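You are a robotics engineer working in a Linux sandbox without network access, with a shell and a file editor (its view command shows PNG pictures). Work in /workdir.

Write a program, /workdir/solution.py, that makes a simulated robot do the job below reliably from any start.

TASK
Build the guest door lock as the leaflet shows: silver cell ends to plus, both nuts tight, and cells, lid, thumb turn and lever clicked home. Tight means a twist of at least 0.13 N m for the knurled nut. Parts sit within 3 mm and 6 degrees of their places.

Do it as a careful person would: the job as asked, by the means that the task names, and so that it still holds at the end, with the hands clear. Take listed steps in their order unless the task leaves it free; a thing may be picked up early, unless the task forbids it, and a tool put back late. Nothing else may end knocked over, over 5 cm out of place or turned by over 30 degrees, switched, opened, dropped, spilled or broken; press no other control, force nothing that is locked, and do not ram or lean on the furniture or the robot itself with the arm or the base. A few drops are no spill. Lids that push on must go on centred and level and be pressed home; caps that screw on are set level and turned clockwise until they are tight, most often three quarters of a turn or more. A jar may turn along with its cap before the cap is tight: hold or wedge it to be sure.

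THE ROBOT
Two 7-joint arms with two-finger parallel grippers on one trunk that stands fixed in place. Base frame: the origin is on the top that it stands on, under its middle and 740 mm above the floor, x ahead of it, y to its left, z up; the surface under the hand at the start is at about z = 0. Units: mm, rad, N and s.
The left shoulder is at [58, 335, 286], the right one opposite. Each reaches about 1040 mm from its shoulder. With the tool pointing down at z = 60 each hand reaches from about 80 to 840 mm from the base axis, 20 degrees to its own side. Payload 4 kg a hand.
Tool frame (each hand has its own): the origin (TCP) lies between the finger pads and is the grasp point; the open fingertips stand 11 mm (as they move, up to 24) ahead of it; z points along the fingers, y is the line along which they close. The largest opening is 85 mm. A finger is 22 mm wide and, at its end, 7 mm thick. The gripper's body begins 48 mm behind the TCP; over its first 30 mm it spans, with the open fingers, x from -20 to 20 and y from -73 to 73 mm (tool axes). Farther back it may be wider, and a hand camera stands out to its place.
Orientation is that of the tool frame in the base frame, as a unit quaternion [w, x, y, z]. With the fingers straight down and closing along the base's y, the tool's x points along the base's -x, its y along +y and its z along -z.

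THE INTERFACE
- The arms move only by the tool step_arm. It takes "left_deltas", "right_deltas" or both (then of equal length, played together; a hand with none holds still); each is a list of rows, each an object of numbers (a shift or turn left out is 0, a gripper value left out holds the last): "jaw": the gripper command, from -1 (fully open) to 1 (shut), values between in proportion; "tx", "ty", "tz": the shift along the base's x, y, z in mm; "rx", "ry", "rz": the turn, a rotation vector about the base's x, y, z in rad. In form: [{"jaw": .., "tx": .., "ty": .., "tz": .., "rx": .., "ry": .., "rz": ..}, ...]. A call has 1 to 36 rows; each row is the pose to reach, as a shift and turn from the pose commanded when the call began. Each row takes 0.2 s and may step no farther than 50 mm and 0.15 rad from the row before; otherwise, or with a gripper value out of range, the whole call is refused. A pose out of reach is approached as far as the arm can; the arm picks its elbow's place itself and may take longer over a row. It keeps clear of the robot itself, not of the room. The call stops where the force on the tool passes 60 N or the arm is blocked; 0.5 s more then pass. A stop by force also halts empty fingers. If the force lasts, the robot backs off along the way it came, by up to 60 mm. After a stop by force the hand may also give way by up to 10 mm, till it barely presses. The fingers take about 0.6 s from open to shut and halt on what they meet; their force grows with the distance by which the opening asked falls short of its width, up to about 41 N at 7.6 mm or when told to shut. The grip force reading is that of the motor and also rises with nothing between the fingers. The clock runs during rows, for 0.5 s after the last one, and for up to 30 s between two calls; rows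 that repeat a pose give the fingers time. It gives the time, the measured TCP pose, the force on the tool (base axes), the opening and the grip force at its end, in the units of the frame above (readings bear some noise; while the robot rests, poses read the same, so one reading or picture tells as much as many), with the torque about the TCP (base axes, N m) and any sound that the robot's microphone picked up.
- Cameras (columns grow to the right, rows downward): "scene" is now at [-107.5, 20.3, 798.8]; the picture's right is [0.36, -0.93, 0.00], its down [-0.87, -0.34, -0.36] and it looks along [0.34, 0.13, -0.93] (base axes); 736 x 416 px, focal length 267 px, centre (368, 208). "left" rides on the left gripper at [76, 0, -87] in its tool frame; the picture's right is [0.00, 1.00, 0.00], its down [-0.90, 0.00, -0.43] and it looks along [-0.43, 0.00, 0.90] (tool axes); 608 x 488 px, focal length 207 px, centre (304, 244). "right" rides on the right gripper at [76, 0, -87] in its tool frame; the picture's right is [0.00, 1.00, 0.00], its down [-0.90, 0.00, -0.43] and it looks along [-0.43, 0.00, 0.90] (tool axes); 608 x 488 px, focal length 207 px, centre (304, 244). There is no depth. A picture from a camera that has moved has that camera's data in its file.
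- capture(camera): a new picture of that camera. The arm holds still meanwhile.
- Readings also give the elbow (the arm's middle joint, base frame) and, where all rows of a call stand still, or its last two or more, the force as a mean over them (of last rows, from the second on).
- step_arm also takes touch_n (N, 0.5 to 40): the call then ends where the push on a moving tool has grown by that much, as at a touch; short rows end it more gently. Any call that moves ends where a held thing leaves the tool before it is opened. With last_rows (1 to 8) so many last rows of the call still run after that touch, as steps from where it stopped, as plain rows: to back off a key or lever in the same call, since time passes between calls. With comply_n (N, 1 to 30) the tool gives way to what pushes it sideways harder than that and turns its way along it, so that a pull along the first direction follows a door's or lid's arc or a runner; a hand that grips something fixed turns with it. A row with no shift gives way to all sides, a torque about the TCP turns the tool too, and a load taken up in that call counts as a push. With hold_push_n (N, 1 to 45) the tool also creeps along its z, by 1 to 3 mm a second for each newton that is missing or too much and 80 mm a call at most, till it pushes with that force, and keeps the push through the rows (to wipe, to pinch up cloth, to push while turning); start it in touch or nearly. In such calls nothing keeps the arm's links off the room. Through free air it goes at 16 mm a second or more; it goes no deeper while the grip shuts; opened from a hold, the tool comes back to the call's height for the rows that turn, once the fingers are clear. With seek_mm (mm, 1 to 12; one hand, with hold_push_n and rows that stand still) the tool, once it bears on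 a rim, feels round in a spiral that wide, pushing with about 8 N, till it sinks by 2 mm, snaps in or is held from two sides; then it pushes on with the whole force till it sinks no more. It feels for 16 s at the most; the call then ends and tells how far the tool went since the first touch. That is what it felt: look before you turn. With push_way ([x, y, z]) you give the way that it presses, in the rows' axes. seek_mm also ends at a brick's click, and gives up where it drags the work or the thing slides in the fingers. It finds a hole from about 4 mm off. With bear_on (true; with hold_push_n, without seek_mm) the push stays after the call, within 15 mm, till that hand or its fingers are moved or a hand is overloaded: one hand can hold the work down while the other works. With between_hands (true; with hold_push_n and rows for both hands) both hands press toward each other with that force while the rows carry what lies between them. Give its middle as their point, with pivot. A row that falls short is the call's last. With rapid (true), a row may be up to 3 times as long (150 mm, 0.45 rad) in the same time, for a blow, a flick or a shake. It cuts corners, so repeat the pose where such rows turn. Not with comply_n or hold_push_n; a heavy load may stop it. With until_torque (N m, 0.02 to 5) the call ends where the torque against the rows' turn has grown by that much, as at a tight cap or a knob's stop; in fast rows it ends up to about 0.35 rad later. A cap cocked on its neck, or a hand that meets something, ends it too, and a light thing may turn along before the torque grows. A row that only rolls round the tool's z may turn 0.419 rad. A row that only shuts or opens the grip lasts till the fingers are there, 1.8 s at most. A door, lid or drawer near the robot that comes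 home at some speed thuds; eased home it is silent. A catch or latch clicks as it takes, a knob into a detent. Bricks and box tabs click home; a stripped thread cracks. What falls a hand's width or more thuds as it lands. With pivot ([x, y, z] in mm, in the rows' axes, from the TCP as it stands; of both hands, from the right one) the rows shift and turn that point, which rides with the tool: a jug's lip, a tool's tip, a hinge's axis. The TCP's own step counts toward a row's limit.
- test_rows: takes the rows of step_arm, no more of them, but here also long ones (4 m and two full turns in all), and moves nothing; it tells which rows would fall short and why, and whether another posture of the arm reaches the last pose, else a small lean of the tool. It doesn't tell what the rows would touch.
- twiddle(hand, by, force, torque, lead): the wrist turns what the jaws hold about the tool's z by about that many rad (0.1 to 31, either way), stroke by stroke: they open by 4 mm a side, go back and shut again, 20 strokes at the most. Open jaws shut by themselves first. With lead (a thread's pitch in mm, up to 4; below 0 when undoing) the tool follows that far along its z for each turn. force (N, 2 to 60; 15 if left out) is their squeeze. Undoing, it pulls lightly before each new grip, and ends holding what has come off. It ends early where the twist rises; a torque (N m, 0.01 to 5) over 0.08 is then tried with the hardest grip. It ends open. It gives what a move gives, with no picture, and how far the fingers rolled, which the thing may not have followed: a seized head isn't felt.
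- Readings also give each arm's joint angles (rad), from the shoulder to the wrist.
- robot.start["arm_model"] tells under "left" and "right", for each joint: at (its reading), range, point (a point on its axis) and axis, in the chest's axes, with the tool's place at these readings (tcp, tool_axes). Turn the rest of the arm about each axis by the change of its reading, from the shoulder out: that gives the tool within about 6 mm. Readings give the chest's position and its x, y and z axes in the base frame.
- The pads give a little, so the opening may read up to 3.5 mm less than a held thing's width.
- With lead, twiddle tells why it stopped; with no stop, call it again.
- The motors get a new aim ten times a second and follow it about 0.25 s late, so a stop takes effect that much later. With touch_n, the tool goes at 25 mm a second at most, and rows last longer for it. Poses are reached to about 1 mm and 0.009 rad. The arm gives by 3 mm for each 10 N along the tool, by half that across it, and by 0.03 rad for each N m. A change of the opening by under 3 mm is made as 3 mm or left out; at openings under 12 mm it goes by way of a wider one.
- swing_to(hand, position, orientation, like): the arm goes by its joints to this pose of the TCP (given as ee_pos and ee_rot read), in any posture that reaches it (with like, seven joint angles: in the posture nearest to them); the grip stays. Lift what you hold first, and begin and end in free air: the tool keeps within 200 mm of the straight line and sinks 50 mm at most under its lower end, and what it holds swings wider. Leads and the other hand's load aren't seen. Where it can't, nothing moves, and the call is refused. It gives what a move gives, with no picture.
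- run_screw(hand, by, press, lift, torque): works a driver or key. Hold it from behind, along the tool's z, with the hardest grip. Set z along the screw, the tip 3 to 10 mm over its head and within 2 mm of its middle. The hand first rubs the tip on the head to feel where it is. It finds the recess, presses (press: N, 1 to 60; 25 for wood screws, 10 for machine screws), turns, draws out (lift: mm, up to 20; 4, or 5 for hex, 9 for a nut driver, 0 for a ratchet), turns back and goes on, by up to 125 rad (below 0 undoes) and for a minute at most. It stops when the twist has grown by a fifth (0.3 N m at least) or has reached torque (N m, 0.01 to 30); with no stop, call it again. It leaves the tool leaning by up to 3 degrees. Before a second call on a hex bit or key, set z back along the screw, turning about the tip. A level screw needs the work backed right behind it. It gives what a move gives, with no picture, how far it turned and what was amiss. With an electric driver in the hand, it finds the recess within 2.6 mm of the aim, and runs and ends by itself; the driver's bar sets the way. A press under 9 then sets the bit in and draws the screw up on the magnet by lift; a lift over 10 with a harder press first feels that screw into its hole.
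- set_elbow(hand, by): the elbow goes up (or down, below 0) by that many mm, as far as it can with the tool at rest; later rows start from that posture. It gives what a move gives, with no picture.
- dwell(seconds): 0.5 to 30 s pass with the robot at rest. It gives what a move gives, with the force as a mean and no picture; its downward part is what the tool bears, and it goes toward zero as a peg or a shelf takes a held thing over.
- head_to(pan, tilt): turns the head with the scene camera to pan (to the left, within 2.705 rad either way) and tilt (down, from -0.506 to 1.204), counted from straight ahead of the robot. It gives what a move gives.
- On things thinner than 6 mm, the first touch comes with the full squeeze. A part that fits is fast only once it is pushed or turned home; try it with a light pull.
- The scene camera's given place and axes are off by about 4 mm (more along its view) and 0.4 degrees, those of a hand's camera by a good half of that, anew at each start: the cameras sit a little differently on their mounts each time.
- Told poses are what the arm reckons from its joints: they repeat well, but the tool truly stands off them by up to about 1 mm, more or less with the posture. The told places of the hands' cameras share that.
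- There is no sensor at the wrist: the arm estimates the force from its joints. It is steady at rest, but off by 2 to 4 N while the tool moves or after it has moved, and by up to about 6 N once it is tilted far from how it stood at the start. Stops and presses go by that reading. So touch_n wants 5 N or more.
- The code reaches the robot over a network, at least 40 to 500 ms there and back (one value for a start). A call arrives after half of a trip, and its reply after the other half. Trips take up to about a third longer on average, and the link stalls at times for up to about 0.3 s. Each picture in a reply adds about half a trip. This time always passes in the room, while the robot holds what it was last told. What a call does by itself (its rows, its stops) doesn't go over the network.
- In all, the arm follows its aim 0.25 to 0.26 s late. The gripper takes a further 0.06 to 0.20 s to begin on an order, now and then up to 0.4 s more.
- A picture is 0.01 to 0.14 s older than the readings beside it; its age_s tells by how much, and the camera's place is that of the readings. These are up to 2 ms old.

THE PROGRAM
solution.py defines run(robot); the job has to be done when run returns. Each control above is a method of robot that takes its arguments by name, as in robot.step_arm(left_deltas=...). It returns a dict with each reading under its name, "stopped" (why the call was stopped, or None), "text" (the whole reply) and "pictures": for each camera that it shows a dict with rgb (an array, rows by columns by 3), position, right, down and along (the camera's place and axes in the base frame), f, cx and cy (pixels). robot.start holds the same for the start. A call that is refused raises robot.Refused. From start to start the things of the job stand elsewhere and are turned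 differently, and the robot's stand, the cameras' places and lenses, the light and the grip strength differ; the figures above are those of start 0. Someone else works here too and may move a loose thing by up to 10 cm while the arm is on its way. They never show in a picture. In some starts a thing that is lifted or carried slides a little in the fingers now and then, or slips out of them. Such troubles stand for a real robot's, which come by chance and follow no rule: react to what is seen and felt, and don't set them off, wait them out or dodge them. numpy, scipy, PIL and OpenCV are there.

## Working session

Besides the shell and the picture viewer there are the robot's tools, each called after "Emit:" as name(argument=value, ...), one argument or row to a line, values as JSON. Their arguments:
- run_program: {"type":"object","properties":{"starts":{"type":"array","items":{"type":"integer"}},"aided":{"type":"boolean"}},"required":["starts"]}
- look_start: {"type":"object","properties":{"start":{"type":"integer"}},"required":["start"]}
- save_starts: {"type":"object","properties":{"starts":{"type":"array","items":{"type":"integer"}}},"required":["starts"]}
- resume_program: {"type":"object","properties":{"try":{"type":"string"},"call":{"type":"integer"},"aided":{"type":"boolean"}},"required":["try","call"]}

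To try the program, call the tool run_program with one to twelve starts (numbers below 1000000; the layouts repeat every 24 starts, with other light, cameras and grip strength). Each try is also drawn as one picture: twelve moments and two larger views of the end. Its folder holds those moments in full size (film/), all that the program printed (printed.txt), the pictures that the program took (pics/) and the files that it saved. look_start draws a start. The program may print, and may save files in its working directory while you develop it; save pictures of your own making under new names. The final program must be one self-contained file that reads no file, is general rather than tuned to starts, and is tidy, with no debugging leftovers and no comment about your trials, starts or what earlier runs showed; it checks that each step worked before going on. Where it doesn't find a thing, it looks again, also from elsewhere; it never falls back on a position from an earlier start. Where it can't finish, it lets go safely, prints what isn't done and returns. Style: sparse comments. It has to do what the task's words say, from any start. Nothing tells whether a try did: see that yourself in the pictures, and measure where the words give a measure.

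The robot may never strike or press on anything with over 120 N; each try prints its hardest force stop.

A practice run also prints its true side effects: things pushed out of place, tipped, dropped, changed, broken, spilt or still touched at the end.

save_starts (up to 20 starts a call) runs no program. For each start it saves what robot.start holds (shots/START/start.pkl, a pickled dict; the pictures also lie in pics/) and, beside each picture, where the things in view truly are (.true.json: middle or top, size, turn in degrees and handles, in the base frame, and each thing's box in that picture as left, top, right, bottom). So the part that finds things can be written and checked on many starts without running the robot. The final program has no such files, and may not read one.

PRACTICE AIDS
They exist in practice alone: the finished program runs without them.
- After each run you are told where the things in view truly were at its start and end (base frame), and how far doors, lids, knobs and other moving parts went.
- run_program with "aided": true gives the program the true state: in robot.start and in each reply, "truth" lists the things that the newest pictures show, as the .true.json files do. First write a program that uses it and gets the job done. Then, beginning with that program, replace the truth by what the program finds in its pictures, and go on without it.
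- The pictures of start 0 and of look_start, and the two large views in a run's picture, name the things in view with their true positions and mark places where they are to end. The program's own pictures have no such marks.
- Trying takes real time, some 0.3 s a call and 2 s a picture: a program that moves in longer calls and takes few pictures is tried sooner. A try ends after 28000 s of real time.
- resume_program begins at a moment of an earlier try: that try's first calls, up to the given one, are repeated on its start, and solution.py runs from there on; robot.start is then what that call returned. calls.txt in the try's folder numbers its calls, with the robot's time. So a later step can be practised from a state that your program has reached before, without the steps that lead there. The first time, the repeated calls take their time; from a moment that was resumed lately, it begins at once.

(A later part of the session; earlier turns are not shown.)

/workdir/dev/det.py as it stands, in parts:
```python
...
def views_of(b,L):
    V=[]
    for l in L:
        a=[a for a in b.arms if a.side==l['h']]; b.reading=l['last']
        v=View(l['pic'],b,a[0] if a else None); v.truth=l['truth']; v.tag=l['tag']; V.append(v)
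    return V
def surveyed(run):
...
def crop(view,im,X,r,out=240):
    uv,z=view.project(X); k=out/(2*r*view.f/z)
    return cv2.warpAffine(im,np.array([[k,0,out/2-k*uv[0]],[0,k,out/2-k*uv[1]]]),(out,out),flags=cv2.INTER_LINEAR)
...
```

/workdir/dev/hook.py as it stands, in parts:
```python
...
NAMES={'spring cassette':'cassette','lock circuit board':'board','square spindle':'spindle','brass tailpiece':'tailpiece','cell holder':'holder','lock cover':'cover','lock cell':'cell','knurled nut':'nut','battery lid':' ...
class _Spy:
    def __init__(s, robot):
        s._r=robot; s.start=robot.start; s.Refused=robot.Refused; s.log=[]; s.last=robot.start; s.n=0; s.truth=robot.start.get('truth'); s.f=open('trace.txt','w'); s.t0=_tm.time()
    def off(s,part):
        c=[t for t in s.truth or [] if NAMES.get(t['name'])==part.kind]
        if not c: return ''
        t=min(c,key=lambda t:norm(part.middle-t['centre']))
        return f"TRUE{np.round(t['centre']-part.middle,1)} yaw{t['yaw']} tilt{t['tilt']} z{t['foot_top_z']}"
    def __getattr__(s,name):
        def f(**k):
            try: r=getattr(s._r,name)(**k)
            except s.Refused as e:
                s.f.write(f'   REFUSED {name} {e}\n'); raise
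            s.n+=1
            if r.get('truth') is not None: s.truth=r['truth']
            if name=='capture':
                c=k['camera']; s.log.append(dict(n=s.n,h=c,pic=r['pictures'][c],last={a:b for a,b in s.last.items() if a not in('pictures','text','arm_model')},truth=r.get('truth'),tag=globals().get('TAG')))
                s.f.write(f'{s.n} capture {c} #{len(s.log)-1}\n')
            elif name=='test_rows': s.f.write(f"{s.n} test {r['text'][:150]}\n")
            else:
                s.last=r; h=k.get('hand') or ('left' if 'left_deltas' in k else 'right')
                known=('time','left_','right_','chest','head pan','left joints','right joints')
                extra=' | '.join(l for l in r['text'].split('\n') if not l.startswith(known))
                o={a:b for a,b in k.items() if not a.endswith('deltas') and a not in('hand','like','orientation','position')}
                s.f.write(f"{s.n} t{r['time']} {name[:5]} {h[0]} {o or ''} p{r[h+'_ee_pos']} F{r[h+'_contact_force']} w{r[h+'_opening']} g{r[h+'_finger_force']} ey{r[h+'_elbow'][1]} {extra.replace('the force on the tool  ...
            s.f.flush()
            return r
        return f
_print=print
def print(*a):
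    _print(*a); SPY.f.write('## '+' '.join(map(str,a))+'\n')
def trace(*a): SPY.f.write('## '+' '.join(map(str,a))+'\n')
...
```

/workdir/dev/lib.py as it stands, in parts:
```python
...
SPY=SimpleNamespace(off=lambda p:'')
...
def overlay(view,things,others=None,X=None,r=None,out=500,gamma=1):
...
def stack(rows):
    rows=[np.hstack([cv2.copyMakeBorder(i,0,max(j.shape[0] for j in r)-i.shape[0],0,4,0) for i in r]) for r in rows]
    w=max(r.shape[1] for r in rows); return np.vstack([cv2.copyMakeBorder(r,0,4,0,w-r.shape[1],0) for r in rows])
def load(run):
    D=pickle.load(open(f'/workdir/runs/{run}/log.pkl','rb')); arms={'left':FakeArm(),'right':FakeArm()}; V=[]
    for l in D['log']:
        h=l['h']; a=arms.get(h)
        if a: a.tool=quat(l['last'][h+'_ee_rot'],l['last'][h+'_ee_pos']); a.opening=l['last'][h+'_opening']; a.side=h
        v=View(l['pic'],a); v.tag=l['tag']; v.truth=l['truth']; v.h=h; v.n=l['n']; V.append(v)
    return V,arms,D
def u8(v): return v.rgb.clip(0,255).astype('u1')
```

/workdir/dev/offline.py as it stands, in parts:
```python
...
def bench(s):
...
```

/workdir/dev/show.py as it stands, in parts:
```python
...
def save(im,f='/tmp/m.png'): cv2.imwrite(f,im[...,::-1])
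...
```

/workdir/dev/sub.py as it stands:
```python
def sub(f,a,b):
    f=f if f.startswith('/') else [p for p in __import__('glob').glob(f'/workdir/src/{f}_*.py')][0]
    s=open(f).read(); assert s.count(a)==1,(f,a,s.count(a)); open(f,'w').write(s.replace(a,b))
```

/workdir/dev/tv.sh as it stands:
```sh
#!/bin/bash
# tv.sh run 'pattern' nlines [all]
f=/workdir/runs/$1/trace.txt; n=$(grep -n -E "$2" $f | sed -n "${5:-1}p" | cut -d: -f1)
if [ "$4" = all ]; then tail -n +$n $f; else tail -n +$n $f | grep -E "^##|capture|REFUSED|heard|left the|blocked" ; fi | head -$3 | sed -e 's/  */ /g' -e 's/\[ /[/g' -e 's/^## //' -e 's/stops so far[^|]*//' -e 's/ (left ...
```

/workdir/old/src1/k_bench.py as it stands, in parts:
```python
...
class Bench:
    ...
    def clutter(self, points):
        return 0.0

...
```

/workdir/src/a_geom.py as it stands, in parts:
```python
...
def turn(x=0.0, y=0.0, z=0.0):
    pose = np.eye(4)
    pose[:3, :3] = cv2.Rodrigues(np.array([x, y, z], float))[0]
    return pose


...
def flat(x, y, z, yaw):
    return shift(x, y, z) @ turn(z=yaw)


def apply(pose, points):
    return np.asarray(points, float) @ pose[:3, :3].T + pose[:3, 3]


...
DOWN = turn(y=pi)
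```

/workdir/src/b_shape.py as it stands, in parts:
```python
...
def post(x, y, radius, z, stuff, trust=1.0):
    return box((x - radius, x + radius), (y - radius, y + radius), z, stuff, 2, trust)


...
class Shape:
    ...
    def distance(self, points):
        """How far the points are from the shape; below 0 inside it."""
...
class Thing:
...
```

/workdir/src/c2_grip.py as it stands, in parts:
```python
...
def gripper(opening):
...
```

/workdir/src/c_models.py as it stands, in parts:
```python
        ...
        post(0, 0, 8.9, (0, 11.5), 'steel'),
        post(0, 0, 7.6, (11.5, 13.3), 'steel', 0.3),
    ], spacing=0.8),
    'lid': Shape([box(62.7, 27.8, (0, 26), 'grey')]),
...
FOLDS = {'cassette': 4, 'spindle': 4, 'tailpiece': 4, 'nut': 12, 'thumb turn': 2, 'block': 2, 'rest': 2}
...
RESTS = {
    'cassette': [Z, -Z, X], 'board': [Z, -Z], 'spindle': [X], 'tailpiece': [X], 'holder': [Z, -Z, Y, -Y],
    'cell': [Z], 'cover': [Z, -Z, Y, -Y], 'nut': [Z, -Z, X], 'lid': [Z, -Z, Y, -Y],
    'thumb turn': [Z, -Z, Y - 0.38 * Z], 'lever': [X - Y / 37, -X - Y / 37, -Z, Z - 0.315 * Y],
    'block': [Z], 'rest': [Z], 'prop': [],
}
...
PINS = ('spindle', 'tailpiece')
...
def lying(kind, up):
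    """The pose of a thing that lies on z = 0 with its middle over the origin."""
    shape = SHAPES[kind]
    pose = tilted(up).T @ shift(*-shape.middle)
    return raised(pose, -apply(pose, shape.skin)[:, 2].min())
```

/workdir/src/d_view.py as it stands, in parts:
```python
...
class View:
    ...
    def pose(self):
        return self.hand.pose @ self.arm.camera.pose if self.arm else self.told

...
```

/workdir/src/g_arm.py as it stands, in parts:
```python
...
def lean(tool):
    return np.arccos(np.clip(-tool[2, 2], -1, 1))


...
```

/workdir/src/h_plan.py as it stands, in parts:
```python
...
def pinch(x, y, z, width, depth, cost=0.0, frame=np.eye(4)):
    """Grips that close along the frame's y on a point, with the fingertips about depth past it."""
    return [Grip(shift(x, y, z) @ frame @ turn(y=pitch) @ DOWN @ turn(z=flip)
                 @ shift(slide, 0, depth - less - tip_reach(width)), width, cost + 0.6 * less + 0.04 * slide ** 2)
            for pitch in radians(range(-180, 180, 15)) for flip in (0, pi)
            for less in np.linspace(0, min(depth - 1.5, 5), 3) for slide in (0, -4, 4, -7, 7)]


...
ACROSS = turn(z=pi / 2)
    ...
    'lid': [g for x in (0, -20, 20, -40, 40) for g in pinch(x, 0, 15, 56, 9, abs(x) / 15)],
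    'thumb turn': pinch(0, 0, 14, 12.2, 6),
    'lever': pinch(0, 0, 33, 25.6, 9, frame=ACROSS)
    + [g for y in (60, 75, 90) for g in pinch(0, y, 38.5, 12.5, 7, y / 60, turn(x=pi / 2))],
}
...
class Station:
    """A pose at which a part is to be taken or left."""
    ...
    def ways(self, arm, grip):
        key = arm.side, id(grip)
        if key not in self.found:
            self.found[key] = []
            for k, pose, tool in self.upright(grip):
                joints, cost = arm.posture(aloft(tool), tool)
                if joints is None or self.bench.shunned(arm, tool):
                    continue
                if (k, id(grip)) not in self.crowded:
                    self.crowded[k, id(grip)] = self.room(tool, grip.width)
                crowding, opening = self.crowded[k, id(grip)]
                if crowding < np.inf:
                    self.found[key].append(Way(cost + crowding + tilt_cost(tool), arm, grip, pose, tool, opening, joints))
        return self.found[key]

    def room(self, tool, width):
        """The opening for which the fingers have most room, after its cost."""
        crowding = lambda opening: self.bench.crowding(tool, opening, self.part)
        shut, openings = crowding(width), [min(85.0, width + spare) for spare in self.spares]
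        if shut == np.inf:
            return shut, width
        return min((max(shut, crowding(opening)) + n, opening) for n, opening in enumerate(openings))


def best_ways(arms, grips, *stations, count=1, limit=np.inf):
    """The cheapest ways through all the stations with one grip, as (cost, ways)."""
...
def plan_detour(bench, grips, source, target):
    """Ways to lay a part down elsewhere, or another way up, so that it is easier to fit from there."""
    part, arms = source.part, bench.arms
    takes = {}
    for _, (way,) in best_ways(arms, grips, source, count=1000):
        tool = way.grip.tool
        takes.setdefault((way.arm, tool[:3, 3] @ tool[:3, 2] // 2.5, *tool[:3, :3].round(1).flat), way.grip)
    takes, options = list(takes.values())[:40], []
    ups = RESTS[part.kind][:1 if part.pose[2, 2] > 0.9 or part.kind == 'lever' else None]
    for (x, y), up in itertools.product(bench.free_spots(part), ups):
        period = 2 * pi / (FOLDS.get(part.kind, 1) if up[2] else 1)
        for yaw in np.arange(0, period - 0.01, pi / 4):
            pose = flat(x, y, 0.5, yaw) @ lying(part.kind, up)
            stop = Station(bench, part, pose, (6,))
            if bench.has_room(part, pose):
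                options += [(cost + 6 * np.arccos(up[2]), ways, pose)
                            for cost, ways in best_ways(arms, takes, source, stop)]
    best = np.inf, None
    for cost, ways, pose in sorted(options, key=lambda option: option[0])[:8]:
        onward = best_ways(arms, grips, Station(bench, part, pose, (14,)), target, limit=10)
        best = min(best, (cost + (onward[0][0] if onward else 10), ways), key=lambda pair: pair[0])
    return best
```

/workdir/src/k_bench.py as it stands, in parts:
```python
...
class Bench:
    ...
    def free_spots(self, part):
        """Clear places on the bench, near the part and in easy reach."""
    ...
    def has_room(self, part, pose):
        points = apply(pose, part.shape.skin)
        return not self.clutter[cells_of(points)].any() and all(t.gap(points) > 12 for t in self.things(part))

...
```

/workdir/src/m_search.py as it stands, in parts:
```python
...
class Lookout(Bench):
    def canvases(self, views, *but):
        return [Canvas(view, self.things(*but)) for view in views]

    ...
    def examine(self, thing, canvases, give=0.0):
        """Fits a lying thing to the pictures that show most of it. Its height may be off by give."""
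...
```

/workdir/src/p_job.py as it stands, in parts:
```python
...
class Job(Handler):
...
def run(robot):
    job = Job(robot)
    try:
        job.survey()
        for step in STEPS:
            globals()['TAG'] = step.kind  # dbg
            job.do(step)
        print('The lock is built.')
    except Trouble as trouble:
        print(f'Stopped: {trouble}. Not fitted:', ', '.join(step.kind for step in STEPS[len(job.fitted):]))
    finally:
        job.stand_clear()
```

```bash
cd /workdir; W=420 dev/tv.sh 020_start77 'plan nut' 60 all 2| grep -E "twidd|heights|^nut|in hand" | sed -e "s/{'by': \(-\?30\)[^}]*}/\1/" | head -20; echo; grep -h twidd runs/020_start*/trace.txt | sed -e 's/.*stopped: //' | grep -v twidd | cut -c1-200 | sort | uniq -c; grep -h twidd runs/020_start8[013]/trace.txt | sed -e "s/{'by': \(-\?30\)[^}]*}/\1/" | cut -c1-200
```

```text
in hand [-1.08 0.06 0.74 -0.01 -0.97 -0.64] [0.65, 0.63] TRUE[0.4 0. 1.1] yaw78.0 tilt0 z[109.0, 124.0]
heights [4.25 4.05] [-0.59 -0.34] [-1.2 2.5 1.3]
461 t1290.2 twidd r 30 p[244.8, -216.2, 116.1] F[-0.4, 2.5, -0.3] w28.1 g0.1 ey-273.0 fingers rolled: 15.516 | strokes: 6
462 t1325.2 twidd r 30 p[245.3, -216.2, 115.6] F[-0.7, 2.5, 0.3] w25.9 g0.1 ey74.0 | stopped: the arm was blocked (arm near the robot's body)
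463 t1393.9 twidd r 30 p[244.4, -216.0, 115.1] F[-0.9, 0.8, -1.4] w28.1 g0.0 ey61.0 | fingers rolled: 14.556 | strokes: 6
464 t1430.0 twidd r 30 p[244.4, -216.7, 114.8] F[-1.2, 0.3, 0.4] w18.1 g28.6 ey62.9 | fingers rolled: 3.595 | strokes: 6 | stopped: the arm has no room for the strokes
465 t1431.0 twidd r 30 p[244.5, -216.7, 114.8] F[-1.0, 0.2, 0.2] w18.1 g28.4 ey63.1 | fingers rolled: 0.0 | strokes: 0 | stopped: the wrist has no room to roll
nut False [-0.79 -0.84 0.45]
466 t1432.1 twidd r -30 p[244.4, -216.7, 114.8] F[-0.3, -0.3, -0.1] w18.1 g28.9 ey63.1 | fingers rolled: 0.0 | strokes: 0 | stopped: the wrist has no room to roll
in hand [1.42 -0.09 1.36 0.03 0.11 -0.48] [0.55, 0.5] TRUE[0.5 0.9 -0.9] yaw66.0 tilt0 z[87.0, 101.0]
nut: it does not sit right
nut: it is not where it was

      1 the arm has no room for the strokes
      1 the arm was blocked (arm near the robot's body)
      2 the grip shut on nothing
     10 the jaws are shut, and hold nothing
     16 the twist at the wrist rose to the torque asked for
      2 the wrist has no room to roll
352 t731.0 twidd r 30 p[295.6, -9.8, 116.9] F[-1.4, 1.9, 1.5] w28.0 g0.0 ey-37.9 fingers rolled: 14.486 | strokes: 6
353 t802.3 twidd r 30 p[296.1, -9.9, 115.1] F[-1.4, 0.1, 1.6] w28.0 g0.0 ey-40.9 fingers rolled: 15.708 | strokes: 6
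354 t860.1 twidd r 30 p[295.7, -10.2, 115.4] F[0.2, 0.7, 1.4] w28.0 g0.0 ey-130.1 fingers rolled: 7.871 | strokes: 6 | stopped: the twist at the wrist rose to the torque asked for
418 t896.4 twidd r 30 p[295.6, -110.4, 116.1] F[-0.8, 0.6, 0.9] w26.9 g0.0 ey22.2 fingers rolled: 15.01 | strokes: 6
419 t967.2 twidd r 30 p[295.0, -110.2, 114.2] F[-1.5, -0.4, 0.0] w25.9 g0.1 ey-36.2 fingers rolled: 15.533 | strokes: 6
420 t1024.2 twidd r 30 p[295.1, -110.2, 113.2] F[-0.9, 0.0, 0.6] w25.9 g0.0 ey-164.9 fingers rolled: 7.365 | strokes: 6 | stopped: the twist at the wrist rose to the torque asked for
446 t1105.9 twidd r 30 p[298.4, -273.4, 124.1] F[-1.1, -0.4, 0.9] w0.0 g24.4 ey-240.0 fingers rolled: 6.807 | strokes: 3 | stopped: the grip shut on nothing
447 t1108.0 twidd r 30 p[298.4, -273.4, 124.1] F[-1.1, -0.6, 0.8] w0.0 g24.6 ey-240.0 fingers rolled: 0.0 | strokes: 0 | stopped: the jaws are shut, and hold nothing
448 t1110.1 twidd r 30 p[298.4, -273.4, 124.1] F[-1.1, -0.6, 0.9] w0.0 g24.1 ey-240.0 fingers rolled: 0.0 | strokes: 0 | stopped: the jaws are shut, and hold nothing
449 t1112.2 twidd r 30 p[298.4, -273.4, 124.1] F[-1.1, -0.5, 0.8] w0.0 g24.4 ey-240.0 fingers rolled: 0.0 | strokes: 0 | stopped: the jaws are shut, and hold nothing
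450 t1114.2 twidd r 30 p[298.4, -273.4, 124.1] F[-1.2, -0.5, 0.7] w0.0 g24.5 ey-240.0 fingers rolled: 0.0 | strokes: 0 | stopped: the jaws are shut, and hold nothing
451 t1116.3 twidd r -30 p[298.4, -273.4, 124.1] F[-1.2, -0.4, 0.8] w0.0 g24.6 ey-240.0 fingers rolled: 0.0 | strokes: 0 | stopped: the jaws are shut, and hold nothing
```

```bash
cd /workdir/dev; python3 - <<'EOF'
from sub import sub
H='/workdir/dev/hook.py'
sub(H,"truth=r.get('truth'),tag=globals().get('TAG')))","truth=r.get('truth'),tag=globals().get('TAG'),job=_snap()))")
sub(H,"class _Spy:","""def _snap():
    j=globals().get('JOB')
    if not j or not j.door: return None
    ls=lambda T:[(t.kind,t.pose) for t in T]
    return dict(door=j.door.pose,fitted=ls(j.fitted),loose=ls(j.loose),missing=ls(j.missing),clutter=j.clutter.astype('f2'),fixtures=j.fixtures,
        arms=[(a.camera.pose,j.loose.index(a.load) if a.load in j.loose else None,a.hold,a.parked) for a in j.arms])
class _Spy:""")
sub(H,"    _print(*a); SPY.f.write(","    (_print if str(a[0]).startswith(('The lock','Stopped')) else len)(' '.join(map(str,a))[:90]); SPY.f.write(")
sub('p',"    job = Job(robot)\n","    job = Job(robot)\n    globals()['JOB'] = job  # dbg\n")
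open('det.py','a').write('''
_D={}
def state(run,k):
    """job as it was at capture #k, the view, and all views"""
    if run not in _D: _D[run]=pickle.load(open(f'/workdir/runs/{run}/log.pkl','rb'))
    D=_D[run]; l=D['log'][k]; j=l['job']; b=Job(SimpleNamespace(start=D['start'])); b.door=Thing('door',j['door'])
    b.fitted,b.loose,b.missing=([Thing(*t) for t in j[n]] for n in('fitted','loose','missing')); b.clutter=j['clutter'].astype(float); b.fixtures=j['fixtures']
    for a,(c,ld,h,p) in zip(b.arms,j['arms']): a.camera.pose,a.load,a.hold,a.parked=c,None if ld is None else b.loose[ld],h,p
    b.get=lambda *ks:views_of(b,[D['log'][i] for i in ks])
    return b,b.get(k)[0]
def truths(v,kind): return [(t['centre'],t['yaw'],t['tilt'],t['foot_top_z']) for t in v.truth or [] if NAMES.get(t['name'])==kind]
''')
EOF
grep -n "NAMES" aid.py | head -3; python3 - <<'EOF'
import pickle
D=pickle.load(open('/workdir/runs/020_start82/log.pkl','rb'))
print(D['log'][-1]['truth'][0])
EOF
W=230 ./tv.sh 020_start82 'left the tool' 40 x 2;  W=230 ./tv.sh 020_start80 'plan cell direct left 6.1' 44 x
```

```text
3:NAMES={'spring cassette':'cassette','lock circuit board':'board','square spindle':'spindle','brass tailpiece':'tailpiece','cell holder':'holder','lock cover':'cover','lock cell':'cell','knurled nut':'nut','battery lid':'lid','thumb turn':'thumb turn','door lever':'lever','lever rest':'rest','cell rest':'rest','spindle block':'block'}
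6:    k=NAMES.get(t['name']); c=t['centre']; yaw=radians(t['yaw'])
{'name': 'spring cassette', 'centre': [295.0, -248.0, 72.0], 'size': [40.0, 40.0, 14.0], 'yaw': -90.0, 'tilt': 0, 'foot_top_z': [65.0, 79.0]}
372 t968.5 step_ r p[288.6, -639.5, 66.8] F[-0.5, -0.7, 0.8] w0.0 g27.0 ey-505.1 row 5: the held thing left the tool
nut: it slipped out
look near nut [288.59 -639.5 46.91]
 right #75
 right #76
plan nut direct right 1.4 lean 0.00 0.00 31.6 [251.7 -661.18 27.05] [295.12 -365.86 113.34] TRUE[-0.7 -0.8 1.3] yaw151.0 tilt90 z[-3.0, 20.0]
 right #77
confirm nut 0.78 [0.53 0.32 0.06] [-1.72 3.88 0. -0.01] [1.1] TRUE[-2.4 3.1 1.3] yaw151.0 tilt90 z[-3.0, 20.0]
plan nut direct right 1.4 lean 0.00 0.00 31.6 [251.67 -661.43 27.05] [295.12 -365.86 113.34] TRUE[-0.7 -0.6 1.4] yaw151.0 tilt90 z[-3.0, 20.0]
 right #78
confirm nut 0.82 [0.55 0.33 0.06] [-1.74 3.77 0. -0. ] [1.13] TRUE[-2.4 3.2 1.4] yaw151.0 tilt90 z[-3.0, 20.0]
plan nut direct right 1.4 lean 0.00 0.00 31.6 [251.47 -661.65 27.05] [295.12 -365.86 113.34] TRUE[-0.5 -0.4 1.4] yaw151.0 tilt90 z[-3.0, 20.0]
 right #79
confirm nut 0.91 [0.6 0.37 0.06] [-2.63 2.22 -0.01 0. ] [1.0] TRUE[-3.1 1.9 1.4] yaw151.0 tilt90 z[-3.0, 20.0]
at [-0.11 0.74 -0.76 0. 0.01 0. ]
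 right #80
in hand [-4.19 0.05 2.29 -0. -1.88 -0.55] [0.28, 0.32] TRUE[1.9 3.6 4. ] yaw-120.0 tilt90 z[105.0, 129.0]
 right #81
in hand [0.16 0.04 0.3 -0.01 0.02 -2.74] [0.42, 0.36] TRUE[1.4 2.8 4.7] yaw-119.0 tilt90 z[108.0, 132.0]
heights [6.21 6.21] [0.4 -0.2] [-2.1 -0.1 3.3]
nut False [1.2 0.9 5.61]
again
 right #82
 right #83
seated [1.47 6.66 -9.31 0.11 -0.15 -0.07] support 0.06 TRUE[-25.1 -1.1 2.1] yaw-64.0 tilt90 z[84.0, 107.0]
nut: it is not at its seat
look near nut [300.15 -370.45 83.63]
 right #84
 right #85
look all over nut
 right #86
 right #87
 right #88
 right #89
 right #90
 right #91
 right #92
 right #93
 left #94
nut: there is no way to take it
plan cell direct left 6.1 lean 0.26 0.26 28 [187.5 -24.62 30.72] [233.81 -363.96 104.46] TRUE[0.5 2.5 -0.4] yaw90.0 tilt0 z[0.0, 14.0]
 left #45
confirm cell 1.18 [0.91 0.43 0.16] [-0.39 0.78 -0.03 -0.01] [1.23] TRUE[1.3 2.9 -0.3] yaw90.0 tilt0 z[0.0, 14.0]
at [-0.6 -0.19 0.88 -0. -0.01 -0. ]
 left #46
in hand [0.02 0.21 0.45 -0.17 1.01 -0.46] [0.51, 0.44] TRUE[1.1 -2.1 -0.6] yaw-90.0 tilt1 z[92.0, 106.0]
cell [0.46 -1.07 12.49]
again
 left #47
in hand [-3.23 0.25 4.37 -0.1 1.3 -0.1 ] [0.52, 0.55] TRUE[0.7 1.7 3.2] yaw-90.0 tilt1 z[87.0, 102.0]
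 left #48
in hand [-0.04 0.16 0.2 -0.01 -0.71 0.12] [0.61, 0.55] TRUE[0.5 2. 3.2] yaw-90.0 tilt0 z[96.0, 110.0]
cell [-0.19 -0.2 9.72]
 left #49
 left #50
seated [-2.18 -0.26 7.03 0.03 10.2 -0.04] support 0.64 TRUE[0.2 1.1 8.7] yaw-90.0 tilt12 z[70.0, 94.0]
click 30 5.7 []
click 38 -8.2 []
 left #51
 left #52
seated [-1.64 -0.53 5.63 0.06 3.32 -2.41] support 0.47 TRUE[23.2 1.1 2.7] yaw-90.0 tilt1 z[69.0, 83.0]
cell: it does not sit right
plan cell detour right 13.8 lean 0.26 0.26 28 [170.93 225.12 27.94] [212.5 236.91 28.24] TRUE[-0.4 -0.7 -0.1] yaw-84.0 tilt0 z[0.0, 14.0]
 right #53
confirm cell 1.31 [0.91 0.58 0.18] [-1.13 1.44 -0.02 0.02] [1.32] TRUE[-1.7 -2. -0.1] yaw-84.0 tilt0 z[0.0, 14.0]
at [-0.07 -0.55 0.11 -0. 0. -0.01]
plan cell detour right 12.0 lean 0.00 0.00 28 [212.5 242.5 28.97] [212.5 242.5 28.97] TRUE[-0.5 -1.5 -0.4] yaw-90.0 tilt0 z[0.0, 14.0]
 right #54
confirm cell 1.29 [0.88 0.53 0.12] [-0.1 0.59 -0.03 -0.02] [1.3] TRUE[-1.1 -1.6 -0.3] yaw-90.0 tilt0 z[0.0, 14.0]
at [-0.2 -0.08 0.54 0. -0. 0. ]
width 0.0 14
cell: the fingers missed it
cell: there is no way to take it
look near cell [447.63 119.79 47.21]
 right #55
 right #56
plan cell direct right 8.8 lean 0.26 0.26 64 [478.08 89.03 27.53] [232.1 -366.08 101.79] TRUE[-0.7 1.9 0.2] yaw53.0 tilt24 z[-2.0, 16.0]
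 right #57
confirm cell 1.41 [0.89 0.62 0.1 ] [-0.11 0.18 -0.05 0.01] [1.41] TRUE[-0.5 1.9 0.2] yaw53.0 tilt24 z[-2.0, 16.0]
at [-0.12 -0.14 0.53 0. 0. 0. ]
 right #58
in hand [-0.59 -1.11 0.84 -0.29 -0.4 0.1 ] [0.73, 0.7] TRUE[0. -0.8 1.3] yaw-90.0 tilt25 z[91.0, 109.0]
cell: the arm falls short
look near cell [213.09 242.6 7.34]
```

```bash
cd /workdir; grep -E "^## (door|plan|  seated|  in hand|  heights)" runs/020_start80/trace.txt | head -24 | sed -e 's/  */ /g; s/\[ /[/g' | cut -c1-200; cd dev; ./p <<'EOF'
from det import *
D=pickle.load(open('/workdir/runs/020_start80/log.pkl','rb'))
for k in (36,40,42,43,49,51):
    print(k,[(t['name'],t['centre'],t['yaw'],t['tilt']) for t in D['log'][k]['truth'] if 'holder' in t['name']])
ims=[cv2.resize(D['log'][k]['pic']['rgb'][100:380,150:460,:3],None,fx=1.5,fy=1.5,interpolation=cv2.INTER_CUBIC) for k in (39,40,42,46,49,51)]
D=pickle.load(open('/workdir/runs/020_start82/log.pkl','rb'))
b=Job(SimpleNamespace(start=D['start'])); V=views_of(b,[D['log'][k] for k in (75,76,77,80,84,85)]); R=[]
for v in V:
    t=[t for t in v.truth if 'nut' in t['name'] and t['tilt']>45][0]
    R.append(crop(v,u8(v),np.array(t['centre']),22,230))
save(stack([ims[:3],ims[3:],R]))
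EOF
```

```text
## door [244.91 -300.5 -0.09] -90.09434673640213 0.7305405312813092 [-3.14 -0.55 1.65 -5.33 -5.3 -1.78] [-0.27 0.52 1.04 0.5 1.25 -1.32]
## plan cassette direct left 2.1 lean 0.00 0.00 54 [406.63 -234.09 27.11] [245.08 -199.1 91.89] TRUE[0.4 0.1 0.8] yaw34.0 tilt0 z[0.0, 14.0]
## in hand [0.37 0.72 -0.1 0.03 -1.92 0.12] [0.59, 0.53] TRUE[-0.2 -0.3 1.1] yaw90.0 tilt0 z[84.0, 98.0]
## heights [1.02 0.02] [-0.13 0.34] [0.7 1. 1.2]
## seated [-0.06 0.62 1.31 1.65 3.53 0.25] support 0.74 TRUE[-0.1 1.1 1.1] yaw90.0 tilt0 z[65.0, 79.0]
## plan board direct left 2.9 lean 0.00 0.00 33.6 [442.96 -96.92 30.6 ] [244.94 -280.1 98.93] TRUE[0. 0.9 1.1] yaw102.0 tilt0 z[0.0, 13.0]
## in hand [0.15 0.43 0.02 -0.02 -0.04 0.03] [0.6, 0.54] TRUE[-0.2 -0.5 0.9] yaw-90.0 tilt0 z[88.0, 101.0]
## heights [1.06 0.96] [0.02 0.17] [1.4 1.3 0.4]
## seated [0.37 -0.26 0.32 -0.02 -0.41 0.52] support 0.78 TRUE[0.1 0.1 1.8] yaw-90.0 tilt0 z[69.0, 82.0]
## plan spindle direct left 0.3 lean 0.00 0.00 22 [318.13 64.7 80.47] [245.08 -199.1 118.61] TRUE[-0.1 0.3 0.2] yaw-96.0 tilt0 z[6.0, 76.0]
## in hand [-0.31 0.47 0.17 -0.27 -0.3 0.05] [0.63, 0.46] TRUE[-0.4 -0.3 0.9] yaw180.0 tilt0 z[93.0, 163.0]
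## heights [0.76 0.66] [-0.52 0.08] [0.9 1.2 0.6]
## seated [-0. 0.28 -1.94 -1.78 0.07 -1.93] support 0.60 TRUE[-0.1 1.1 1.1] yaw-180.0 tilt0 z[45.0, 115.0]
## plan tailpiece direct left 0.2 lean 0.00 0.00 20 [313.44 16.28 68.48] [245.01 -243.1 106.53] TRUE[-0.4 -1.3 0.1] yaw-96.0 tilt0 z[6.0, 62.0]
## in hand [-0.1 0.31 0.18 -0.37 1.57 -0.1 ] [0.68, 0.61] TRUE[-0.5 -0.1 0.5] yaw-90.0 tilt0 z[78.0, 134.0]
## heights [0.3 0.1] [0.87 0.38] [1.2 1.2 0.3]
## seated [-0.36 0.89 -2. -0.33 -0.1 -0.65] support 0.62 TRUE[-0. 1.1 1.1] yaw-90.0 tilt0 z[45.0, 101.0]
## plan holder direct left 5.4 lean 0.26 0.26 58 [200.58 59.53 28.13] [244.76 -392.06 92.48] TRUE[-0.3 0.7 0.6] yaw11.0 tilt0 z[0.0, 14.0]
## in hand [0.54 0.64 0.21 0.06 0.01 0.2 ] [0.5, 0.32] TRUE[0. -0.6 1.2] yaw-90.0 tilt0 z[83.0, 97.0]
## heights [1.5 1.6] [-0.25 -0.8 ] [1.5 0. 0. ]
## seated [1.07 -0.19 2.14 -0.59 0.13 -0.02] support 0.50 TRUE[0.2 -2.2 3.3] yaw-90.0 tilt1 z[65.0, 82.0]
## plan cell direct left 3.6 lean 0.26 0.26 28 [440.54 121.98 27.84] [255.81 -360.33 102.7 ] TRUE[0.6 1.7 0.8] yaw47.0 tilt0 z[0.0, 14.0]
## plan cell direct left 4.3 lean 0.26 0.26 28 [343.98 236.61 28.55] [255.81 -360.33 102.7 ] TRUE[-0.8 1.8 0. ] yaw153.0 tilt0 z[0.0, 14.0]
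## in hand [0.05 0.45 0.03 -0.04 0.14 0.02] [0.65, 0.59] TRUE[0.2 -2.3 -0.1] yaw-90.0 tilt0 z[93.0, 107.0]
36 [('cell holder', [245.0, -393.0, 74.0], -90.0, 1)]
40 [('cell holder', [245.0, -394.0, 74.0], -90.0, 1)]
42 [('cell holder', [245.0, -397.0, 74.0], -90.0, 2)]
43 [('cell holder', [245.0, -397.0, 74.0], -90.0, 2)]
49 [('cell holder', [245.0, -396.0, 74.0], -90.0, 2)]
51 [('cell holder', [245.0, -390.0, 72.0], -90.0, 0)]
```

View /tmp/m.png

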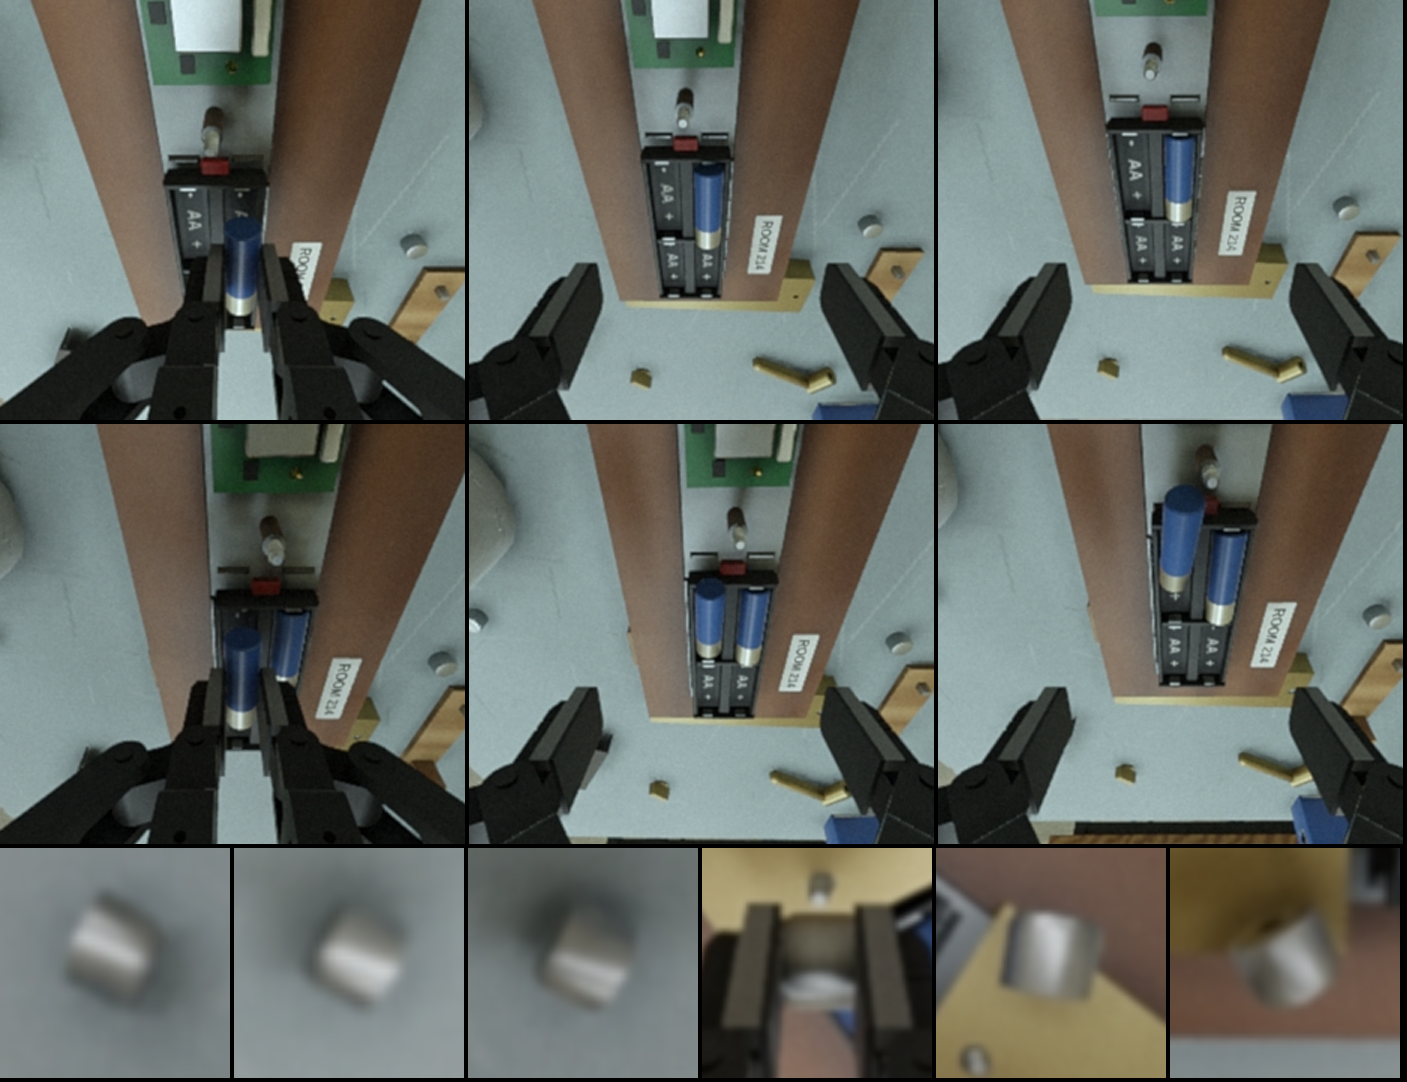

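```bash
cd /workdir/dev; export OMP_NUM_THREADS=1 OPENBLAS_NUM_THREADS=1; ./p <<'EOF'
from det import *
run='020_start82'
b,V0=surveyed(run)
D=pickle.load(open(f'/workdir/runs/{run}/log.pkl','rb'))
V=views_of(b,[D['log'][k] for k in (75,76,77,78,79)])
R=[]
for vs in (V[:2],V[2:3],V[:3]):
    C=b.canvases(vs); row=[]
    for up in RESTS['nut']:
        out=[]
        for yaw in np.arange(0,2*pi,pi/6) if not up[2] else [0]:
            t=Thing('nut',flat(251,-662,0,yaw)@lying('nut',up)); m=b.examine(t,C); out.append((m,yaw,t))
        m,yaw,t=max(out,key=lambda o:o[0]); print(len(vs),up,'%.2f'%m,np.array(t.dbg),t.middle,np.array([o[0] for o in out]))
        row.append(overlay(vs[-1],[t],[],t.middle,18,300))
    R.append(row)
# an upright nut
l=[l for l in D['log'] if l['tag']=='nut']; V=views_of(b,l[:1]); tr=[t for t in V[0].truth if 'nut' in t['name']]; c=min(tr,key=lambda t:norm(np.array(t['centre'])-V[0].pose[:3,3]))['centre']
C=b.canvases(V); row=[]
for up in RESTS['nut']:
    out=[]
    for yaw in np.arange(0,2*pi,pi/6) if not up[2] else [0]:
        t=Thing('nut',flat(*c[:2],0,yaw)@lying('nut',up)); m=b.examine(t,C); out.append((m,yaw,t))
    m,yaw,t=max(out,key=lambda o:o[0]); print('upright',up,'%.2f'%m,np.array(t.dbg),t.middle)
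    row.append(overlay(V[0],[t],[],t.middle,18,300))
R.append(row)
save(stack([R[0]+R[1][:1],R[1][2:]+R[3]]))
EOF
```

```text
door [ 295.12 -350.26    0.28] -90.00691775843126 0.7502961500125155 [ 2.   -0.7   0.49 -2.04 -1.29  0.57] [ 0.41  0.95  1.41 -2.11 -3.21 -0.86]
2 [0. 0. 1.] 1.31 [0.83 0.49 0.  ] [ 251.74 -661.16    6.65] [1.31]
2 [-0. -0. -1.] 1.28 [0.81 0.46 0.  ] [ 251.84 -661.03    6.64] [1.28]
2 [1. 0. 0.] 1.43 [0.82 0.62 0.  ] [ 251.23 -662.19    8.71] [0.63 0.84 1.37 1.07 1.11 1.1  1.19 1.01 1.43 1.07 1.09 1.1 ]
1 [0. 0. 1.] 0.82 [0.54 0.34 0.06] [ 253.31 -665.06    6.65] [0.82]
1 [-0. -0. -1.] 0.91 [0.67 0.28 0.03] [ 255.1  -662.95    6.65] [0.91]
1 [1. 0. 0.] 1.07 [0.7  0.43 0.06] [ 253.93 -662.95    8.73] [ 0.94  0.51  0.92  0.93  0.67  0.71  1.    0.72  1.02  1.07  0.87 -0.07]
3 [0. 0. 1.] 1.06 [0.71 0.37 0.02] [ 253.91 -663.03    6.63] [1.06]
3 [-0. -0. -1.] 0.94 [0.65 0.31 0.02] [ 254.91 -663.16    6.63] [0.94]
3 [1. 0. 0.] 1.36 [0.83 0.56 0.03] [ 251.3  -661.94    8.72] [0.41 0.55 1.3  0.99 0.99 1.02 1.01 0.8  1.36 1.1  1.   0.52]
upright [0. 0. 1.] 1.18 [0.69 0.53 0.03] [ 421.86 -498.04    6.64]
upright [-0. -0. -1.] 1.13 [0.71 0.45 0.03] [ 421.86 -498.28    6.62]
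upright [1. 0. 0.] 1.05 [0.7  0.39 0.04] [ 421.71 -499.19    8.73]
```

View /tmp/m.png

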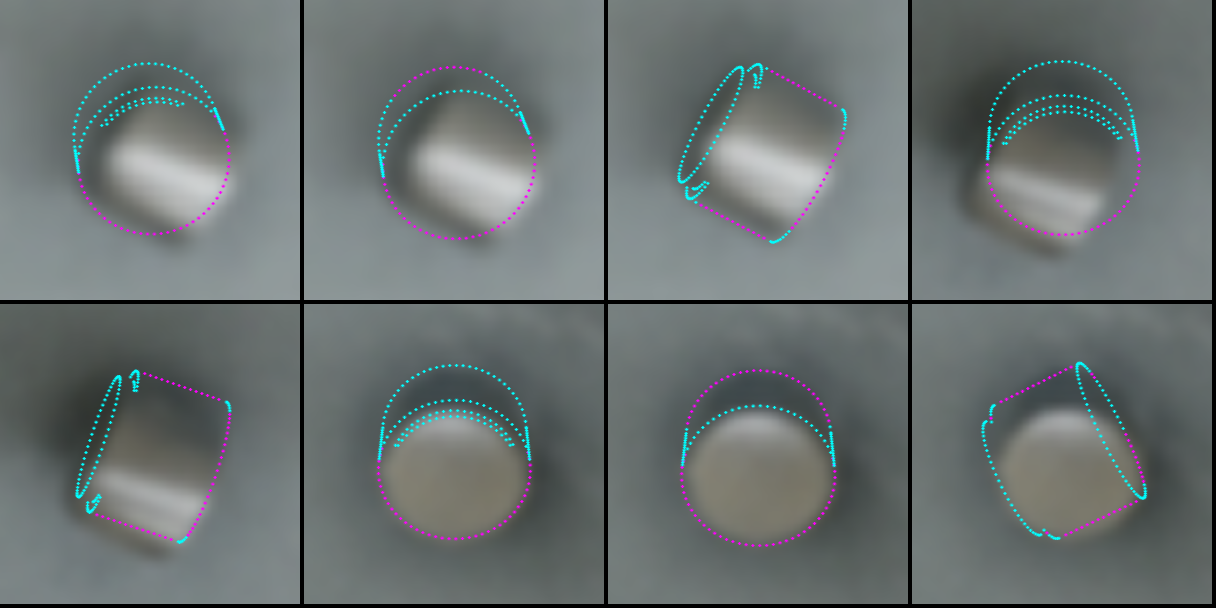

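```bash
cd /workdir; tail -qn1 runs/020_start*/printed.txt | tr '\n' ';'; for s in 73 76 78 79; do grep -E "^[0-9]+ t" runs/020_start$s/trace.txt | tail -1 | cut -c1-14; done; cd dev; python3 - <<'EOF'
from sub import sub
# models
sub('c',"'spindle': [X], 'tailpiece': [X],","'spindle': [X, Z], 'tailpiece': [X, Z],")
sub('c',"""        post(0, 0, 7.6, (11.5, 13.3), 'steel', 0.3),
""","""        post(0, 0, 7.6, (11.5, 13.3), 'steel', 0.3),
""")
# grips
sub('h',"""    'thumb turn': pinch(0, 0, 14, 12.2, 6),
    'lever': pinch(0, 0, 33, 25.6, 9, frame=ACROSS)
    + [g for y in (60, 75, 90) for g in pinch(0, y, 38.5, 12.5, 7, y / 60, turn(x=pi / 2))],""",
"""    'thumb turn': pinch(0, 0, 14, 12.2, 6) + pinch(0, 0, 14, 34, 6, 2, ACROSS),
    'lever': [g for y in (28, 42, 80) for g in pinch(0, y, 38.7, 19.6, 7, (y - 28) / 12, ACROSS)]
    + [g for y in (45, 75, 90) for g in pinch(0, y, 38.5, 12.5, 7, y / 60, turn(x=pi / 2))],""")
sub('h',"self.crowded[k, id(grip)] = self.room(tool, grip.width)","self.crowded[k, id(grip)] = self.room(tool, grip)")
sub('h',"""    def room(self, tool, width):
        \"\"\"The opening for which the fingers have most room, after its cost.\"\"\"
        crowding = lambda opening: self.bench.crowding(tool, opening, self.part)
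        shut, openings = crowding(width), [min(85.0, width + spare) for spare in self.spares]
        if shut == np.inf:
            return shut, width
""","""    def room(self, tool, grip):
        \"\"\"The opening for which the fingers have most room, after its cost.\"\"\"
        crowding = lambda opening: self.bench.crowding(tool, opening, self.part)
        shut, openings = crowding(grip.width), [min(85.0, grip.width + spare) for spare in self.spares]
        if shut == np.inf or self.part.shape.distance(apply(grip.tool, gripper(openings[-1]).skin)).min() < 0:
            return np.inf, None
""")
sub('h',"""    ups = RESTS[part.kind][:1 if part.pose[2, 2] > 0.9 or part.kind == 'lever' else None]
    for (x, y), up in itertools.product(bench.free_spots(part), ups):
        period = 2 * pi / (FOLDS.get(part.kind, 1) if up[2] else 1)
        for yaw in np.arange(0, period - 0.01, pi / 4):
            pose = flat(x, y, 0.5, yaw) @ lying(part.kind, up)
            stop = Station(bench, part, pose, (6,))
            if bench.has_room(part, pose):
                options += [(cost + 6 * np.arccos(up[2]), ways, pose)
                            for cost, ways in best_ways(arms, takes, source, stop)]
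    best = np.inf, None
    for cost, ways, pose in sorted(options, key=lambda option: option[0])[:8]:
        onward = best_ways(arms, grips, Station(bench, part, pose, (14,)), target, limit=10)
        best = min(best, (cost + (onward[0][0] if onward else 10), ways), key=lambda pair: pair[0])
    return best""","""    for (x, y), (held, rest) in itertools.product(bench.free_spots(part), lay_downs(part)):
        period = 2 * pi / (FOLDS.get(part.kind, 1) if abs(held[2, 2]) > 0.99 else 1)
        for yaw in np.arange(0, period - 0.01, pi / 4):
            place = flat(x, y, 0, yaw)
            if bench.has_room(part, place @ rest):
                options += [(cost + 8 * lean(rest @ DOWN) * (part.kind not in PINS), ways, place @ rest) for cost, ways
                            in best_ways(arms, takes, source, Station(bench, part, place @ held, (6,)))]
    best = np.inf, None
    for cost, ways, pose in sorted(options, key=lambda option: option[0])[:8]:
        onward = best_ways(arms, grips, Station(bench, part, pose, (14,)), target, limit=12)
        best = min(best, (cost + (onward[0][0] if onward else 12), ways), key=lambda pair: pair[0])
    return best""")
EOF
```

```text
real 1782 s, cpu 161 s;real 1951 s, cpu 194 s;real 1963 s, cpu 143 s;real 2025 s, cpu 185 s;real 1436 s, cpu 126 s;real 2326 s, cpu 261 s;real 1610 s, cpu 161 s;real 1210 s, cpu 127 s;real 1579 s, cpu 433 s;real 1742 s, cpu 217 s;real 1605 s, cpu 136 s;real 1616 s, cpu 251 s;693 t2006.4 sw
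495 t1417.9 sw
522 t1582.5 sw
532 t1392.8 sw
```

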